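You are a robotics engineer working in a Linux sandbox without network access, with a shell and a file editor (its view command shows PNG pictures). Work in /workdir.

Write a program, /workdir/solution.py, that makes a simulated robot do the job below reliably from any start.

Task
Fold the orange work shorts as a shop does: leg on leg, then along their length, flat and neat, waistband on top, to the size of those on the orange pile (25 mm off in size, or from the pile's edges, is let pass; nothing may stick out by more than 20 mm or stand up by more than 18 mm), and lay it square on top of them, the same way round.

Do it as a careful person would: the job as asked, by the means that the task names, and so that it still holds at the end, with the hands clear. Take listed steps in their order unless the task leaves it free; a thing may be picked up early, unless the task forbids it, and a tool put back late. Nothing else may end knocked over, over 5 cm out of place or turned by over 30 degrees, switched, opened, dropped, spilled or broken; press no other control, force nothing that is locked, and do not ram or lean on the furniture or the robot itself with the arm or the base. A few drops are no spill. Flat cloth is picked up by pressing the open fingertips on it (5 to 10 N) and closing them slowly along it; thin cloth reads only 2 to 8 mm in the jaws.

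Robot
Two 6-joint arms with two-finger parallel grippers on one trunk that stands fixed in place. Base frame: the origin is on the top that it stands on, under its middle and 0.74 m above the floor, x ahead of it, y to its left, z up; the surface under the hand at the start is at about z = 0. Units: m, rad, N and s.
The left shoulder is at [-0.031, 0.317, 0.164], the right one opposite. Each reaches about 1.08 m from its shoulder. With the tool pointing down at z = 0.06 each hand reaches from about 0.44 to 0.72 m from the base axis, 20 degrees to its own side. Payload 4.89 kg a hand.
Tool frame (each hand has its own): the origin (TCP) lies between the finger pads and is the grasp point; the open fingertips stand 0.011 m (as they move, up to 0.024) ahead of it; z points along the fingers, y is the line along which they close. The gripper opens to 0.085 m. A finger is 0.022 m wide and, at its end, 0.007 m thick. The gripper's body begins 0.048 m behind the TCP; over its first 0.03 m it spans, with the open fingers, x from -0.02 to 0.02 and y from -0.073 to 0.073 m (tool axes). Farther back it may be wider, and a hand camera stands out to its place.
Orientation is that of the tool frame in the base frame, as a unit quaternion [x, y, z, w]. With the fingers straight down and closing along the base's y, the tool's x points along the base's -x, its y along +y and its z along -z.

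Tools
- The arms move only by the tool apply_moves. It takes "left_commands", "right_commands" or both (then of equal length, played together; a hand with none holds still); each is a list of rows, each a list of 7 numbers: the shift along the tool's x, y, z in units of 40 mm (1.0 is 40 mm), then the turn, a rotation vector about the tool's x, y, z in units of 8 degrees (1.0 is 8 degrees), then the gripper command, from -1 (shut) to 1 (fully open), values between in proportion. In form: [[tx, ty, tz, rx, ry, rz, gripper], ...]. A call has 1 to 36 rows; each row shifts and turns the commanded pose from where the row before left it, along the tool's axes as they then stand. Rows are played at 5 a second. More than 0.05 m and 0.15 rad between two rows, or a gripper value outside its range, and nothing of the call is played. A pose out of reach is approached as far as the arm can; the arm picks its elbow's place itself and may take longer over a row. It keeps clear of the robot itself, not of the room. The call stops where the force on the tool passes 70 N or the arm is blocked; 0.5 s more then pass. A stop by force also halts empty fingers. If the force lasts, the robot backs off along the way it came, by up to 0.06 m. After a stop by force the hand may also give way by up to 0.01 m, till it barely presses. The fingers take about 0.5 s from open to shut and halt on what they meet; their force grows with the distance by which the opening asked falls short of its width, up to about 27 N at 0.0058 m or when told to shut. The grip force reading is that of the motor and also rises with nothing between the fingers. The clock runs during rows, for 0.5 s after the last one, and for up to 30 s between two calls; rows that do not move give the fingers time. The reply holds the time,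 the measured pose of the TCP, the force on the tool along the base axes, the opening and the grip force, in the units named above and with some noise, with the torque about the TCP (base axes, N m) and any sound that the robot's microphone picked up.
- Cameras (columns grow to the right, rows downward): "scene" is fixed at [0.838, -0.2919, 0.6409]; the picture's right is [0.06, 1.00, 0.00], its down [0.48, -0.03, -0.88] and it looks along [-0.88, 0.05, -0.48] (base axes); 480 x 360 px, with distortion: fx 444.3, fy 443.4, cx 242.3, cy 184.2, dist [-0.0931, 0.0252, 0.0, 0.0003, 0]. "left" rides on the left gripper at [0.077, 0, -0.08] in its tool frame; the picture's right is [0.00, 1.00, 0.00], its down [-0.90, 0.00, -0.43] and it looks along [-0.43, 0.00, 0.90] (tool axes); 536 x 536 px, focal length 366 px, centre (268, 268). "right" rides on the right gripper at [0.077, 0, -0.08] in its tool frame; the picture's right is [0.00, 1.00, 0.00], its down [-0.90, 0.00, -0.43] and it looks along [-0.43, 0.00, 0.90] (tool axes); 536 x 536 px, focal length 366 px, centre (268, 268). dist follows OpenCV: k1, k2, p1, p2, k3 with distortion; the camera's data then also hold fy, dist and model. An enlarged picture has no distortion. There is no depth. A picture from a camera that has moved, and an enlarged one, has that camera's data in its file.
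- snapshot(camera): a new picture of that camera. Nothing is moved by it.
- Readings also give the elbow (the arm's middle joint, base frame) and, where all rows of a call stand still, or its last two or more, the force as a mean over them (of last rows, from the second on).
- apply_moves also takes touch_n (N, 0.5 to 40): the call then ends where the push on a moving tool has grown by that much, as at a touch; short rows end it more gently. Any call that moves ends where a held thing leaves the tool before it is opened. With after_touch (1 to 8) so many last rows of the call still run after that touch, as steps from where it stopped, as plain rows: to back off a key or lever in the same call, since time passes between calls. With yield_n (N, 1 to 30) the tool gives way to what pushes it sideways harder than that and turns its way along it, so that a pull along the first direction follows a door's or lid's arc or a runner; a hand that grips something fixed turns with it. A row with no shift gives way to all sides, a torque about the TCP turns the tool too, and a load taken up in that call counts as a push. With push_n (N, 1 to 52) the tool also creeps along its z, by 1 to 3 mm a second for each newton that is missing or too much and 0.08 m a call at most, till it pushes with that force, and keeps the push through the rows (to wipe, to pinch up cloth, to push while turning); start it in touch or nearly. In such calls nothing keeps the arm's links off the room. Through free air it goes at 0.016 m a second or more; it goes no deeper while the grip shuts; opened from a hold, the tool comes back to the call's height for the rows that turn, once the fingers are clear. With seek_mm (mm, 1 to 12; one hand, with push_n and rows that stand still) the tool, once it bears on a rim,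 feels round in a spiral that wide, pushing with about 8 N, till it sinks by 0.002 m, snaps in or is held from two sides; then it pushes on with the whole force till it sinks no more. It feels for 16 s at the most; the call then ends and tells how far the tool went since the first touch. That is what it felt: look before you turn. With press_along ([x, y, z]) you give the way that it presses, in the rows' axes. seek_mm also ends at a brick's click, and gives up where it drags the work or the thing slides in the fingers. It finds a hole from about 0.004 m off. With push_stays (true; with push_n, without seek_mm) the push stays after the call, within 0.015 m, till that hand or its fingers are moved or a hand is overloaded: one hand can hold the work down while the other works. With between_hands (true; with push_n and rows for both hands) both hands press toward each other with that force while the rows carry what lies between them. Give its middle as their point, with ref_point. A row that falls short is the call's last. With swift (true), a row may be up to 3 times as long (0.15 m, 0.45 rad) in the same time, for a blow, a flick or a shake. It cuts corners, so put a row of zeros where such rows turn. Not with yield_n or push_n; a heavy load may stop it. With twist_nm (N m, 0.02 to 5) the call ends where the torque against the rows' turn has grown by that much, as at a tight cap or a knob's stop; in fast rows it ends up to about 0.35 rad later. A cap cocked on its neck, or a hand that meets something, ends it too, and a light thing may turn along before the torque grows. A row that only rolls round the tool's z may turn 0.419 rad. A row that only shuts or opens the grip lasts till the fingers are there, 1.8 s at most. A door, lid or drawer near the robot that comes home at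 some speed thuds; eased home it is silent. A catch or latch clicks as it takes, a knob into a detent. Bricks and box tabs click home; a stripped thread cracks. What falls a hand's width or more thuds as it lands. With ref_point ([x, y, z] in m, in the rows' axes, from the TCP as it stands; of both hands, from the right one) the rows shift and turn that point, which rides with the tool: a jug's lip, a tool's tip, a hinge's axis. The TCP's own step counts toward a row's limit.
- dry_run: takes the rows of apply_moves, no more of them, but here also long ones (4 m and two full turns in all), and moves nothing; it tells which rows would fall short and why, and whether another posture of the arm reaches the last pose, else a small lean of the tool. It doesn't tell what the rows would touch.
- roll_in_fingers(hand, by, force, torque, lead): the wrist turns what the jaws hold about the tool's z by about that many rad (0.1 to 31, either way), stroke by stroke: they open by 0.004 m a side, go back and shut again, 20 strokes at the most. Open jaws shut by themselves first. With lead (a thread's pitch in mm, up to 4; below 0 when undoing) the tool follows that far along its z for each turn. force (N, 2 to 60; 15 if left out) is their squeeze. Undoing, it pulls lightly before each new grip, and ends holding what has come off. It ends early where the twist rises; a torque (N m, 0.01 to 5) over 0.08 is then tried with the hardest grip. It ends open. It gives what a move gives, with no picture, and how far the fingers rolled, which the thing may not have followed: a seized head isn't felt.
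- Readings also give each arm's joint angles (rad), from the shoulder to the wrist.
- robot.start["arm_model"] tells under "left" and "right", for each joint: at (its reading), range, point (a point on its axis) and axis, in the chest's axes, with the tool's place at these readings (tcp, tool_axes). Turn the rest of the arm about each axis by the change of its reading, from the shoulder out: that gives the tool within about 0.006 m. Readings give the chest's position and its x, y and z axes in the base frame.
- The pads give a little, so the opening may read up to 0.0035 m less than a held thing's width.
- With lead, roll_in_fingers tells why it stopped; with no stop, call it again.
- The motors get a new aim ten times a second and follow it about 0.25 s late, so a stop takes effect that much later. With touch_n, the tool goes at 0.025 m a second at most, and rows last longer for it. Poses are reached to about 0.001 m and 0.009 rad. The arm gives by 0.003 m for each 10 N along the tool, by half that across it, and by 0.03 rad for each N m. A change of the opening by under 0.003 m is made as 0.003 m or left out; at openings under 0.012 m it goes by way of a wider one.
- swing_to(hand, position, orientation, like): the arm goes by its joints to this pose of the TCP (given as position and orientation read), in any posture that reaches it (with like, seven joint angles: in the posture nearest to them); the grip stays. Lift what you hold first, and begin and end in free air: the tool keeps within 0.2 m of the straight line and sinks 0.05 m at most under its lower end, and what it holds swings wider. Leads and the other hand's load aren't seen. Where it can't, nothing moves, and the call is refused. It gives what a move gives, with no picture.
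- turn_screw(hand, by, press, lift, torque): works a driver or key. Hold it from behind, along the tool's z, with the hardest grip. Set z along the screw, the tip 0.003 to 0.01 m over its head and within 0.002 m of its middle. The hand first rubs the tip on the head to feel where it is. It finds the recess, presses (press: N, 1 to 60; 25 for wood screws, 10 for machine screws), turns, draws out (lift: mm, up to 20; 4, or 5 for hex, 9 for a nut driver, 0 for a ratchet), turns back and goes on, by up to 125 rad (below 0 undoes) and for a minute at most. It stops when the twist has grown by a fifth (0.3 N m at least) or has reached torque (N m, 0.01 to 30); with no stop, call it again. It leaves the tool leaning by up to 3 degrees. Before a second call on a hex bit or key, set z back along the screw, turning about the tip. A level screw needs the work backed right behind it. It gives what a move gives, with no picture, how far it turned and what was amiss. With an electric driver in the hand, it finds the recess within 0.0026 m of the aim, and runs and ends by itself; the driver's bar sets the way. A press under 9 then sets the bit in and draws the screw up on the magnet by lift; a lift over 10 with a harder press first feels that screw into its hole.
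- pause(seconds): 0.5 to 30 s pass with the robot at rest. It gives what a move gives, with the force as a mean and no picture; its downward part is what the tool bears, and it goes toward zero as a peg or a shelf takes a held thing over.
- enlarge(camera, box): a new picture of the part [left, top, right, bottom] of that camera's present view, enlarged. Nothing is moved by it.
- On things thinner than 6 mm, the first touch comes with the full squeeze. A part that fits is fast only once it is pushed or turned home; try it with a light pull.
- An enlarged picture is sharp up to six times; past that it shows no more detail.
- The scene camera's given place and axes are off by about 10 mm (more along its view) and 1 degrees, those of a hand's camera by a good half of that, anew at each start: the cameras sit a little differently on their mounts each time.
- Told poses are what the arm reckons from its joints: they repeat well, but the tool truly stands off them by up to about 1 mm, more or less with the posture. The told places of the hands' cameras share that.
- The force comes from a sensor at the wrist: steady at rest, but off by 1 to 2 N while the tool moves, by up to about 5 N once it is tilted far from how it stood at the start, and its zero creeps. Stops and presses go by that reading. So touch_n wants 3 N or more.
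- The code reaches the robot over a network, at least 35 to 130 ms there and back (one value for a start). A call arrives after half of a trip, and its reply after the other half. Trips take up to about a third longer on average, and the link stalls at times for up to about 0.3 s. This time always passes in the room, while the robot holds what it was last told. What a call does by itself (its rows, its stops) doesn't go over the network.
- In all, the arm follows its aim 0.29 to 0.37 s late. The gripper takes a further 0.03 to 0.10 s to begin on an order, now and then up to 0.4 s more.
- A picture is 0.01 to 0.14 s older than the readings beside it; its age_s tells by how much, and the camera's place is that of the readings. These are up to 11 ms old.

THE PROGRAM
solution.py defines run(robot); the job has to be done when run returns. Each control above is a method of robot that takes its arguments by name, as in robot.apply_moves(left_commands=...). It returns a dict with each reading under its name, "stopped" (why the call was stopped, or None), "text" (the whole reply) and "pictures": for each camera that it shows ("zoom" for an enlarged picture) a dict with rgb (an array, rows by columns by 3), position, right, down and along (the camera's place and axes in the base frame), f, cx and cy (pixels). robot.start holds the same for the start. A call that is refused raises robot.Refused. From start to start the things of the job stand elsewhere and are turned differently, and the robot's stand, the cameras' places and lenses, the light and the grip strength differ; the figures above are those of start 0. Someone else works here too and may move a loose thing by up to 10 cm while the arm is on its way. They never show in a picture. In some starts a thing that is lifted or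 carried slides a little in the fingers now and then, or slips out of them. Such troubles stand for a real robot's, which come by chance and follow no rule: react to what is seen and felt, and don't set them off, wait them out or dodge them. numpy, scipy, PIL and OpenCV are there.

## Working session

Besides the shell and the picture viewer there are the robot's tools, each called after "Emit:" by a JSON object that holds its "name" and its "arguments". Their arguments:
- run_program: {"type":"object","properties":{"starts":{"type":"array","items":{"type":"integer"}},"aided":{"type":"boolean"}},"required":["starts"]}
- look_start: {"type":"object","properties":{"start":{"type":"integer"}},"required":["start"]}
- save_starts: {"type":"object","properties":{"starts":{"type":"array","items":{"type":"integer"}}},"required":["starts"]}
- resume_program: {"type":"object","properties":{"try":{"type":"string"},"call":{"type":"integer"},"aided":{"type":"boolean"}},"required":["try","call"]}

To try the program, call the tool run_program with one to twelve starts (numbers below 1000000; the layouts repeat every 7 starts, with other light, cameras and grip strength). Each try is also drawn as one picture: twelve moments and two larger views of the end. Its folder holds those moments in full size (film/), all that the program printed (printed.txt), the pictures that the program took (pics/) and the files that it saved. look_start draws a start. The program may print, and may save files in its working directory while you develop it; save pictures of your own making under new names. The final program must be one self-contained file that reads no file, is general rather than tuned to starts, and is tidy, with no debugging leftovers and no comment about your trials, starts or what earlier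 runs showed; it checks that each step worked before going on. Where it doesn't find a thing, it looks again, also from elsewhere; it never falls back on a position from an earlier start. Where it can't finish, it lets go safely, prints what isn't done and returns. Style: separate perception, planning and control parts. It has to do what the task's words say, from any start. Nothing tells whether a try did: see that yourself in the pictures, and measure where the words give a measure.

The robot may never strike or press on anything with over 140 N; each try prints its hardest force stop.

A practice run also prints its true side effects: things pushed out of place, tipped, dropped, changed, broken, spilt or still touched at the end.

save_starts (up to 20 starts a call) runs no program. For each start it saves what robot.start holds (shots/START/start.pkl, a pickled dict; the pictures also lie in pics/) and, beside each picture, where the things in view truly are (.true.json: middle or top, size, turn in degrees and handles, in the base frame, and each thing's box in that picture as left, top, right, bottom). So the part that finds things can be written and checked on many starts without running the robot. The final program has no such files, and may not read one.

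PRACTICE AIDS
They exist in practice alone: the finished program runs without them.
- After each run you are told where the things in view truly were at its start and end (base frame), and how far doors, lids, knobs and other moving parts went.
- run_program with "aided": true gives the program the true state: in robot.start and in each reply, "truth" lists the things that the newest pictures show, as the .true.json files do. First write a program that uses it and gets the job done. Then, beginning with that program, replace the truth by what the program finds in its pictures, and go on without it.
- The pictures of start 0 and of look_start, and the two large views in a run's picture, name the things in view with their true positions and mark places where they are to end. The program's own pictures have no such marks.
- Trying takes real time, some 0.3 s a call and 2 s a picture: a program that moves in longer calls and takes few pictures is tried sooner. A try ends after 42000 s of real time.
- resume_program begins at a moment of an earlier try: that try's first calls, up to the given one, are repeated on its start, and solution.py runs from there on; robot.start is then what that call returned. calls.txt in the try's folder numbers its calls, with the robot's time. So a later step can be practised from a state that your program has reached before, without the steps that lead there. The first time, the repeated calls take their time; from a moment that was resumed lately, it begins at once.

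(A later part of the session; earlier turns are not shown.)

```bash
cd /workdir; cat dev/m/e_job.py; cat dev/tail.py dev/v18.py dev/build.sh
```

```text
# ---------------------------------------------------------------------------------------------------------------------
# The job
# ---------------------------------------------------------------------------------------------------------------------

PATIENCE = 900


class Job:
    """The steps in their order. Each one looks at its result and raises a Mishap if it is not good."""

    def __init__(self, robot):
        self.hands = Hands(robot)
        self.eyes = Eyes(robot, self.hands)
        self.deadline = robot.start['time'] + PATIENCE
        self.untanglings = 0
        self.home = None
        self.pile = None
        self.stacked = False

    def out_of_time(self):
        return self.hands.reading['time'] > self.deadline

    def do(self):
        views = self.eyes.survey()
        while not self.stacked:
            try:
                self.stack(*self.fold_across(*self.fold_legs(*self.flatten(views))))
            except Mishap as mishap:
                print('Taking the job up again:', mishap)
                self.hands.put_down()
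                if self.home:
                    self.clear_pile()
                    self.return_pile()
                views = self.eyes.overview()
        self.return_pile()

    def find_shorts(self, views, z):
        pieces = patches(views, z) or patches(self.eyes.survey(), z)
        if not pieces:
            raise Stuck('the shorts are nowhere on the bench')
        return pieces[0]

    def flatten(self, views):
        """Works on the shorts until they lie flat, with the waistband toward the robot."""
        lays = 0
        while not self.out_of_time():
            shorts = self.find_shorts(views, 0.004)
            frame, fault = lying_flat(shorts)
            if fault < 0.018 + 0.007 * max(0, lays - 1):
                return shorts, frame
            waist = free_waist(shorts)
            if waist and lays < 4:
                views, lays = self.spread(shorts, waist), lays + 1
            else:
                views, lays = self.untangle(self.find_shorts(views, 0.015)), 0
        raise Stuck('the shorts could not be laid flat in time')

    def untangle(self, shorts):
        """Goes from far end to far end until each hand has a hem corner, and lays the waistband open."""
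        aim = np.array([0.33, 0]) + 0.12 * heading(-90 + 137 * self.untanglings) * (self.untanglings > 0)
        self.untanglings += 1
        holder, grip = heap_grip(shorts, aim)
        self.hands.go({OTHER[holder]: aside(OTHER[holder])}, 0.6)
        self.hands.pinch({holder: grip}, {holder: [pose(grip.xy, 0.28, grip.yaw, roomy(holder, grip.xy))]})
        grip, length = self.trail(holder, 0.52)
        for hop in range(3):
            if hop and length > HEM_TO_HEM - 0.02:
                break
            lower, leave = trail_end(holder, self.hands.aim[holder])
            self.hands.go({holder: lower}, 0.45, then={holder: leave})
            holder = OTHER[holder]
            self.hands.pinch({holder: grip})
            grip, length = self.trail(holder, HEM_TO_HEM)
        self.hands.pinch({OTHER[holder]: grip})
        self.hands.carry(hem_lift(holder), 0.45)
        half = self.hands.stretch(0.63, 3) - 0.005
        self.hands.go(hem_lay(half), 0.3, then={hand: [pose(z=0.2, gap=OPEN), pose(z=0.22), pose(z=0.25)]
                                                for hand in HANDS})
        return self.eyes.overview()

    def trail(self, holder, guess):
        """Returns the other hand's grip on the far end of the trailed shorts, and their length up to it."""
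        watcher, side = OTHER[holder], SIDE[holder]
        for _ in range(3):
            self.hands.carry(trail_paths(holder, self.hands.aim[holder][:2], guess), 0.45, then={holder: [pose()]})
            pieces = (patches(self.eyes.look(watcher), 0.004)
                      or patches(self.eyes.look_from({watcher: pose((0.36, 0.12 * side), 0.42)}), 0.004))
            if not pieces:
                raise Mishap('the end of the trailed shorts is out of sight')
            tip, inward = far_tip(pieces[0], np.array([0, -side]))
            length = hanging_length(self.hands.aim[holder], tip)
            if tip[1] * side > 0.25:
                guess = length
            elif length > guess + 0.06 and guess < HEM_TO_HEM:
                guess = HEM_TO_HEM
            else:
                return tip_grip(watcher, tip, inward), length
        raise Mishap('the end of the trailed shorts is out of reach')

    def spread(self, shorts, waist):
        """Hangs the shorts by the waistband and lays them flat."""
        grips = waist_grips(shorts, waist)
        self.hands.pinch(grips)
        self.hands.carry(waist_lift(grips), 0.4)
        half = self.hands.stretch(0.37, 4) - 0.004
        self.hands.shake()
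        self.hands.carry(waist_lay(half), 0.3)
        self.hands.let_go(0.005, {hand: (-0.01, 0.012 * SIDE[hand]) for hand in HANDS}, 0.04)
        return self.eyes.overview(0.32, via=chain(abreast(0.2, 0, 0.25, 0.17)))

    def fold_legs(self, shorts, flat):
        grips, arcs = leg_fold(shorts, flat)
        self.hands.pinch(grips, {'right': [pose((0.2, -0.2), 0.3, 150)], 'left': [pose((0.46, 0), 0.33, -20)]})
        self.hands.carry(arcs, 0.25)
        self.hands.let_go(0.008, {'left': 0.035 * flat.u, 'right': 0.012 * flat.u}, 0.04)
        views = self.eyes.overview(0.35, 0.13, via={'right': [pose((0.22, 0.08), 0.3)],
                                                    'left': [pose((0.44, 0.33), 0.3)]})
        shorts = self.find_shorts(views, 0.008)
        frame = along_centre_fold(shorts, flat)
        if not legs_aligned(shorts, frame):
            raise Mishap('the legs do not lie on each other')
        return shorts, frame

    def fold_across(self, shorts, frame):
        grips = cross_fold_grips(shorts, frame)
        self.hands.pinch(grips, {hand: [pose(z=0.3, yaw=90)] for hand in HANDS})
        self.lay(grips, 'right', FOLDED_SIZE, FOLDING_PLACE, 0.0)
        views = self.eyes.overview(0.38, 0.17, via={'right': [pose((0.28, -0.05), 0.3)],
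                                                    'left': [pose((0.48, 0.2), 0.33)]})
        packet = self.find_shorts(views, 0.012)
        frame = along_centre_fold(packet, FOLDING_PLACE)
        if not folded_to_size(packet, frame):
            raise Mishap('the folded shorts are not of the size of those on the pile')
        return packet, frame

    def lay(self, grips, inner, size, target, level):
        up, down = hang_and_lay(grips, inner, size, target, level, DRAG * (level == 0))
        self.hands.carry(up, 0.3, then={inner: [pose()]})
        if min(self.hands.gap(hand) for hand in HANDS) < 0.0045:
            raise Mishap('a ply slid out of the fingers')
        self.hands.carry(down, 0.25)
        self.hands.let_go(level + 0.01, {hand: 0.025 * target.v for hand in HANDS}, 0.05)

    def stack(self, packet, frame):
        """Fetches the pile and lays the folded shorts on it."""
        self.hands.go({'left': pose((0.36, 0.36), 0.42)}, 0.6)
        self.home = self.find_pile((0.2, -0.67), via=[pose((0.38, -0.2), 0.4, -60)])
        self.slide_pile(parking_place(packet))
        grips = packet_grips(packet, frame)
        least, most = packet.bounds(frame)
        self.hands.pinch(grips, {'left': [pose((0.28, 0.2), 0.3, 0)], 'right': [pose((0.47, -0.05), 0.3, 0)]})
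        self.lay(grips, 'left', most - (0, least[1]), self.pile, PILE_HEIGHT)
        views = self.eyes.overview(0.38, middle(self.pile)[1], via={hand: [pose(z=0.25)] for hand in HANDS})
        if overhang(self.find_shorts(views, PILE_HEIGHT + 0.004), self.pile) > 0.024:
            raise Mishap('the shorts do not lie square on the pile')
        self.stacked = True

    def find_pile(self, near, via=()):
        """Looks for the pile from above `near`, then from above what it saw, then along the right wing."""
        places = [near, None, (0.3, -0.8), (0.4, -0.5), (0.38, -0.2)]
        pile = None
        for place in places:
            x, y = place if place is not None else middle(pile) if pile else near
            xy = (np.clip(x, 0.25, 0.42), y + 0.05)
            views = self.eyes.look_from({'right': [*via, pose(xy, 0.45, -90, roomy('right', xy), OPEN)]})
            pile, match = best_pile(views)
            if match > (0.3 if self.stacked else 0.65):
                self.pile = pile
                return pile
            via = ()
        raise Stuck('the pile is nowhere to be seen')

    def slide_pile(self, goal):
        """Pushes the pile leg by leg, looking after each push where it went."""
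        for _ in range(8):
            leg = next_leg(self.pile, goal)
            if leg is None:
                return
            down, push, up = push_paths(self.pile, leg)
            if not self.hands.move({'right': down[:2]}, 0.5, then={'right': down[2:] + [pose()]}):
                self.hands.move({'right': push}, 0.2, then={'right': up})
            if self.hands.aim['right'][2] < 0.15:
                self.hands.move({'right': pose(z=0.2)}, 0.3)
            self.find_pile(middle(leg))
        raise Stuck('the pile does not go where it is pushed')

    def clear_pile(self):
        """Takes shorts that were badly laid or dropped away from the pile, to the left side of the bench."""
        for _ in range(3):
            pieces = patches(self.eyes.overview(0.36, -0.02, 0.5), 0.015)
            try:
                self.hands.go({'right': pose((0.36, -0.45), 0.42)}, 0.6)
                self.hands.pinch({'left': clearing_grip(pieces, self.pile)})
                self.hands.carry({'left': CLEARING_PATH}, 0.4)
                return
            except Mishap as mishap:
                print('Clearing the pile again:', mishap)
            finally:
                self.hands.put_down()
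        raise Stuck('the shorts could not be taken off the pile')

    def return_pile(self):
        self.hands.move({'left': pose((0.36, 0.42), 0.35)}, 0.6)
        if not self.stacked:
            self.find_pile(middle(self.pile))
        self.slide_pile(self.home)
        self.home = None


def run(robot):
    job = Job(robot)
    try:
        job.do()
        print('The shorts lie folded on the pile.')
    except Stuck as reason:
        job.hands.put_down()
        left = ['the shorts are not folded on the pile'] * (not job.stacked)
        left += ['the pile is not back in its place'] * bool(job.home)
        print(f'Not done: {" and ".join(left)}, because {reason}.')


# ======== development tail ========
import os, re, time, pickle, builtins, sys, traceback
_LOG = open('log.txt', 'a') if os.path.basename(os.getcwd()) != 'workdir' else None
np.set_printoptions(precision=3, suppress=True, linewidth=220)
def log(*a): builtins.print(*a, file=_LOG, flush=True)
def print(*a): builtins.print(*a); _LOG and log('SAY', *a)
def start_no():
    m = re.search(r'start(\d+)', os.getcwd()); return int(m.group(1)) if m else int(os.environ.get('ST', 0))
class Spy:
    def __init__(s, robot):
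        s._r = robot; s.start = robot.start; s.Refused = robot.Refused; s.n = 0; s.truth = None; s.pile = None; s.t = robot.start['time']; s.keep(robot.start)
    def keep(s, r):
        for t in r.get('truth') or []:
            if t['name'] == 'orange work shorts': s.truth = t
            if t['name'] == 'folded orange shorts' and t['centre'][2] > 0.02: s.pile = t
    def corners(s): return np.array(s.truth['own_corners'] + [s.truth['neck']]) if s.truth else np.zeros((5, 3))
    def __getattr__(s, name):
        f = getattr(s._r, name)
        def call(**kw):
            t = time.time(); r = f(**kw); s.n += 1; s.keep(r)
            if name == 'apply_moves':
                n = len(kw.get('left_commands') or kw.get('right_commands'))
                notes = [l for l in r.get('text', '').split('\n') if 'short' in l and 'orange' not in l or 'hardest' in l or 'sound' in l]
                log(f"[{s.n}] t={r['time']:.1f} ({n} rows {r['time']-s.t:.1f}s, real {time.time()-t:.0f})", *(f"| {h[0]} {np.array(r[h+'_position'])} F{r[h+'_force']} g{r[h+'_finger_gap']*1000:.1f}" for h in HANDS), (r['stopped'] or '')[:70], ' '.join(notes)[:200])
            elif name == 'snapshot':
                T = s.truth
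                log(f"[{s.n}] snap {kw['camera']}", *(('H', T['own_corners'][:2], 'W', T['own_corners'][2:], 'C', T['neck'], 'top', T['top_z']) if T else ()))
            s.t = r.get('time', s.t)
            return r
        return call
R = [None]
def hook(owner, name, after=None, before=None):
    old = getattr(owner, name) if owner else globals()[name]
    def new(*a, **k):
        if before: before(*a, **k)
        out = old(*a, **k)
        if after: after(out, *a, **k)
        return out
    setattr(owner, name, new) if owner else globals().__setitem__(name, new)
def fr(F): return f'{F.origin} {F.angle:.1f}' if F else 'None'
def own(F):
    C = R[0].corners(); T = R[0].truth or {}
    return f"H,W,C {F.own(C[:, :2]).ravel()} z {C[:, 2]} top {T.get('top_z')} open {T.get('lies_open')} box {F.own(np.array(T.get('corners', [[0, 0, 0]]))[:, :2]).ravel()}"
def zooms(view, size=170):
    m = cv2.morphologyEx((orange(view.rgb) & (view.clear() > 0)).astype(np.uint8), cv2.MORPH_OPEN, np.ones((5, 5), np.uint8)); m[400:] = 0
    n, l, st, _ = cv2.connectedComponentsWithStats(m)
    if n < 2: return
    k = 1 + np.argmax(st[1:, 4]); x, y, w, h = st[k, :4]; m = l == k
    for v in np.linspace(max(0, min(y - 5, 536 - size)), min(536 - size, max(0, y + h + 5 - size)), int(np.ceil((h + 10) / size))):
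        for u in np.linspace(max(0, min(x - 5, 536 - size)), min(536 - size, max(0, x + w + 5 - size)), int(np.ceil((w + 10) / size))):
            if m[int(v):int(v) + size, int(u):int(u) + size].sum() > 300: R[0].enlarge(camera=view.hand, box=[int(u), int(v), int(u) + size, int(v) + size])
LABELS = dict(untangle='HH', spread='flat', fold_legs='half', fold_across='packet', stack='placed', do='after', clear_pile='clear')
LABEL = [None]
def _before_overview(*a, **k): LABEL[0] = LABELS.get(sys._getframe(2).f_code.co_name, 'other')
def _before_look(*a):
    if LABEL[0]: log('OVER', LABEL[0])
def _after_look(views, *a):
    label, LABEL[0] = LABEL[0], None
    if label in ZOOM:
        for v in views: zooms(v)
ZOOM = ('half', 'packet', 'placed')
hook(Eyes, 'overview', before=_before_overview); hook(Eyes, 'look', _after_look, _before_look)
hook(Eyes, 'survey', lambda out, s: _LOG and pickle.dump(s.errors, open('errors.pkl', 'wb')))
def _tip(out, held, tip):
    d = np.linalg.norm(R[0].corners()[:4, :2] - tip, axis=1); i, j = np.argsort(d)[:2]
    log('TIP', tip, 'from', held[:3], f'L {out:.2f}', 'HHWW'[i] + str(i), round(d[i], 3), 'HHWW'[j] + str(j), round(d[j], 3))
hook(None, 'hanging_length', _tip)
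hook(None, 'heap_grip', lambda out, p, aim: log('GRASP', out[0], out[1].xy, round(p.area, 3)))
hook(Hands, 'stretch', lambda out, *a: log('SPAN', round(2 * out, 3)))
hook(None, 'free_waist', lambda F, p: log('WAIST', fr(F), F and p.crotch(F)))
def _flat(out, p):
    F = out[0]
    if p.crotch(F): log('FLAT', fr(F), round(out[1], 3), 'lack', np.ravel([half_width(v) - p.span(F, v=v) * (-1, 1) for v in (0.025, 0.15, 0.22, 0.28, 0.34, 0.45)]), 'crotch', round(p.crotch(F), 3), 'top', (R[0].truth or {}).get('top_z'), 'Wz', R[0].corners()[2:4, 2])
hook(None, 'lying_flat', _flat)
hook(None, 'legs_aligned', lambda out, p, F: log('STRIP', out, fr(F), 'excess', np.array([p.span(F, v=v)[1] - half_width(v) for v in (0.02, 0.15, 0.22, 0.28, 0.34, 0.45)]), *p.bounds(F), own(F)))
hook(None, 'folded_to_size', lambda out, p, F: log('PACKET', out, fr(F), *p.bounds(F), own(F)))
hook(None, 'overhang', lambda out, p, F: log('PLACED', round(out, 3), *p.bounds(F), own(F)))
hook(None, 'best_pile', lambda out, v: log('PILE', out[0] and middle(out[0]), out[0] and round(out[0].angle - 180, 1), round(out[1], 2), R[0].pile and (R[0].pile['centre'], R[0].pile['yaw'] + 90)))
_run = run
def run(robot):
    R[0] = Spy(robot); variant(start_no() % 12)
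    try: _run(R[0])
    except Exception: log('CRASH', traceback.format_exc()); raise
    log('OVER end'); R[0].snapshot(camera='right'); log('END', R[0].truth, R[0].pile)
def state(job, label, F):
    log('OVER', label); job.eyes.look('left', 'right'); C = R[0].corners(); log('STATE', label, 'WC', np.linalg.norm(C[2:4, :2] - C[4, :2], axis=1), own(F))
def scene_zoom(xy, label, z=0.04):
    p = R[0].start['pictures']['scene']; v = View(p, 'left', 0); c = v.pixels(np.r_[xy, z]); box = np.r_[c - (90, 67), c + (90, 67)].round().astype(int)
    box += np.tile(np.clip(-box[:2], 0, None) - np.clip(box[2:] - (480, 360), 0, None), 2)
    log('SCENE', label); R[0].enlarge(camera='scene', box=box.tolist())
def variant(k):
    global PATIENCE, HANG_YAW, DRAG, waist_grip, lying_flat, ZOOM
    PATIENCE = 135; ZOOM = ('half', 'packet', 'placed')
    if k % 2:
        waist_grip = lambda end, inward, yaw: Grip(end + 0.03 * inward, yaw + wrap(bearing(inward) + 90 - yaw, 180), 0.04, 0.0)
        HANG_YAW = 90 * (k % 4 == 3)
    DRAG = 0.05 * (k >= 4)
    early = k in (2, 3, 4, 5, 8, 9)
    _flat = lying_flat
    def lying_flat(p): F, e = _flat(p); return F, e - 0.012
    def before_legs(job, shorts, flat):
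        ends = shorts.span(flat, v=0.025); state(job, 'flat0', flat)
        for h in HANDS:
            v = job.eyes.look(h)[0]; c = v.pixels(np.r_[flat.at((ends[int(h == 'right')], 0.03)), 0.01]); c = np.clip(c, 46, 490).round().astype(int)
            R[0].enlarge(camera=h, box=[*(c - 45).tolist(), *(c + 45).tolist()])
        if early:
            job.hands.pat({h: pats(h, flat.at([(u, -0.002), (u, 0.044)]), 0.0) for h, u in (('left', ends[1] - 0.009), ('right', ends[0] + 0.009))})
            job.eyes.overview(0.32, via=chain(abreast(0.2, 0, 0.25, 0.17))); state(job, 'flat1', flat)
    hook(Job, 'fold_legs', before=before_legs)
    def before_across(job, shorts, F):
        if early:
            job.hands.go({'left': pose((0.3, 0.4), 0.35, -90)}, 0.5)
            p = pats('right', F.at([(0.007, 0.004), (0.007, 0.05)]), -0.001); p[0][3:6] = (0, -28, 0); p[0][0] -= 0.008; p[0][6] = 0.001; job.hands.pat({'right': p})
            job.hands.go({'right': [pose(z=0.2), pose((0.33, -0.15), 0.35, 90)]}, 0.5)
            job.hands.pat({'left': pats('left', F.at([(0.17, 0.0), (0.172, 0.04), (0.2, 0.09), (0.228, 0.15)]), 0.001)})
            job.eyes.overview(0.35, 0.13, via={'left': [pose(z=0.25)], 'right': [pose()]}); state(job, 'half1', F)
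    hook(Job, 'fold_across', before=before_across)
    def finish(job):
        P = job.pile; z = PILE_HEIGHT + 0.004; H = job.hands; C = P.own(R[0].corners()[:, :2])
        def seen(label):
            job.eyes.overview(0.38, middle(P)[1], via={hand: [pose(z=max(0.25, H.aim[hand][2]))] for hand in HANDS}); state(job, label, P); scene_zoom(P.at((0.15, 0.05)), label)
        scene_zoom(P.at((0.15, 0.05)), 'placed'); u, v = C[3]
        H.go({'left': aside('left')}, 0.6)
        H.pat({'right': pats('right', P.at([(u + 0.005, v), (u + 0.007, v + 0.045)]), z)}); seen('pat_end')
        H.go({'left': aside('left')}, 0.6)
        H.pat({'right': pats('right', P.at([(u + 0.012, v + 0.045), (0.23, 0.16), (0.255, 0.25)]), z)}); seen('pat_hip')
        box = P.own(np.array(R[0].truth['corners'])[:, :2]); top = np.sort(box[:, 1])[2:].mean()
        H.go({'left': aside('left')}, 0.6)
        H.pat({'right': pats('right', P.at([(0.27, top), (0.113, top)]), z)})
        H.go({'right': [pose(z=0.2), pose((0.4, -0.5), 0.4)]}, 0.6)
        H.pat({'left': pats('left', P.at([(0.11, top), (0.005, top)]), z)}); seen('pat_fold')
        H.go({'right': pose((0.4, -0.5), 0.4)}, 0.6)
        H.pat({'left': pats('left', P.at([(C[4, 0] + 0.004, C[4, 1]), (0.012, top)]), z)}); seen('pat_centre')
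        for v in job.eyes.look(*HANDS): zooms(v)
    _stack = Job.stack
    def stack(job, *a):
        try: _stack(job, *a)
        except Mishap as e:
            if 'square' not in str(e): raise
            log('SAY not square')
        job.stacked = True; finish(job)
    Job.stack = stack
    Job.return_pile = lambda job: None
    global folded_to_size, legs_aligned
    _a, _b = folded_to_size, legs_aligned
    folded_to_size = lambda p, F: _a(p, F) or np.all(np.abs(np.diff(p.bounds(F), axis=0) - FOLDED_SIZE) < 0.05)
    legs_aligned = lambda p, F: _b(p, F) or abs(p.span(F, v=0.28)[1] - 0.275) < 0.05
#!/bin/sh
cd /workdir; cat dev/m/[a-e]_*.py > dev/main.py
if [ -n "$1" ]; then cat dev/main.py dev/tail.py dev/$1.py > solution.py; else cp dev/main.py solution.py; fi
```

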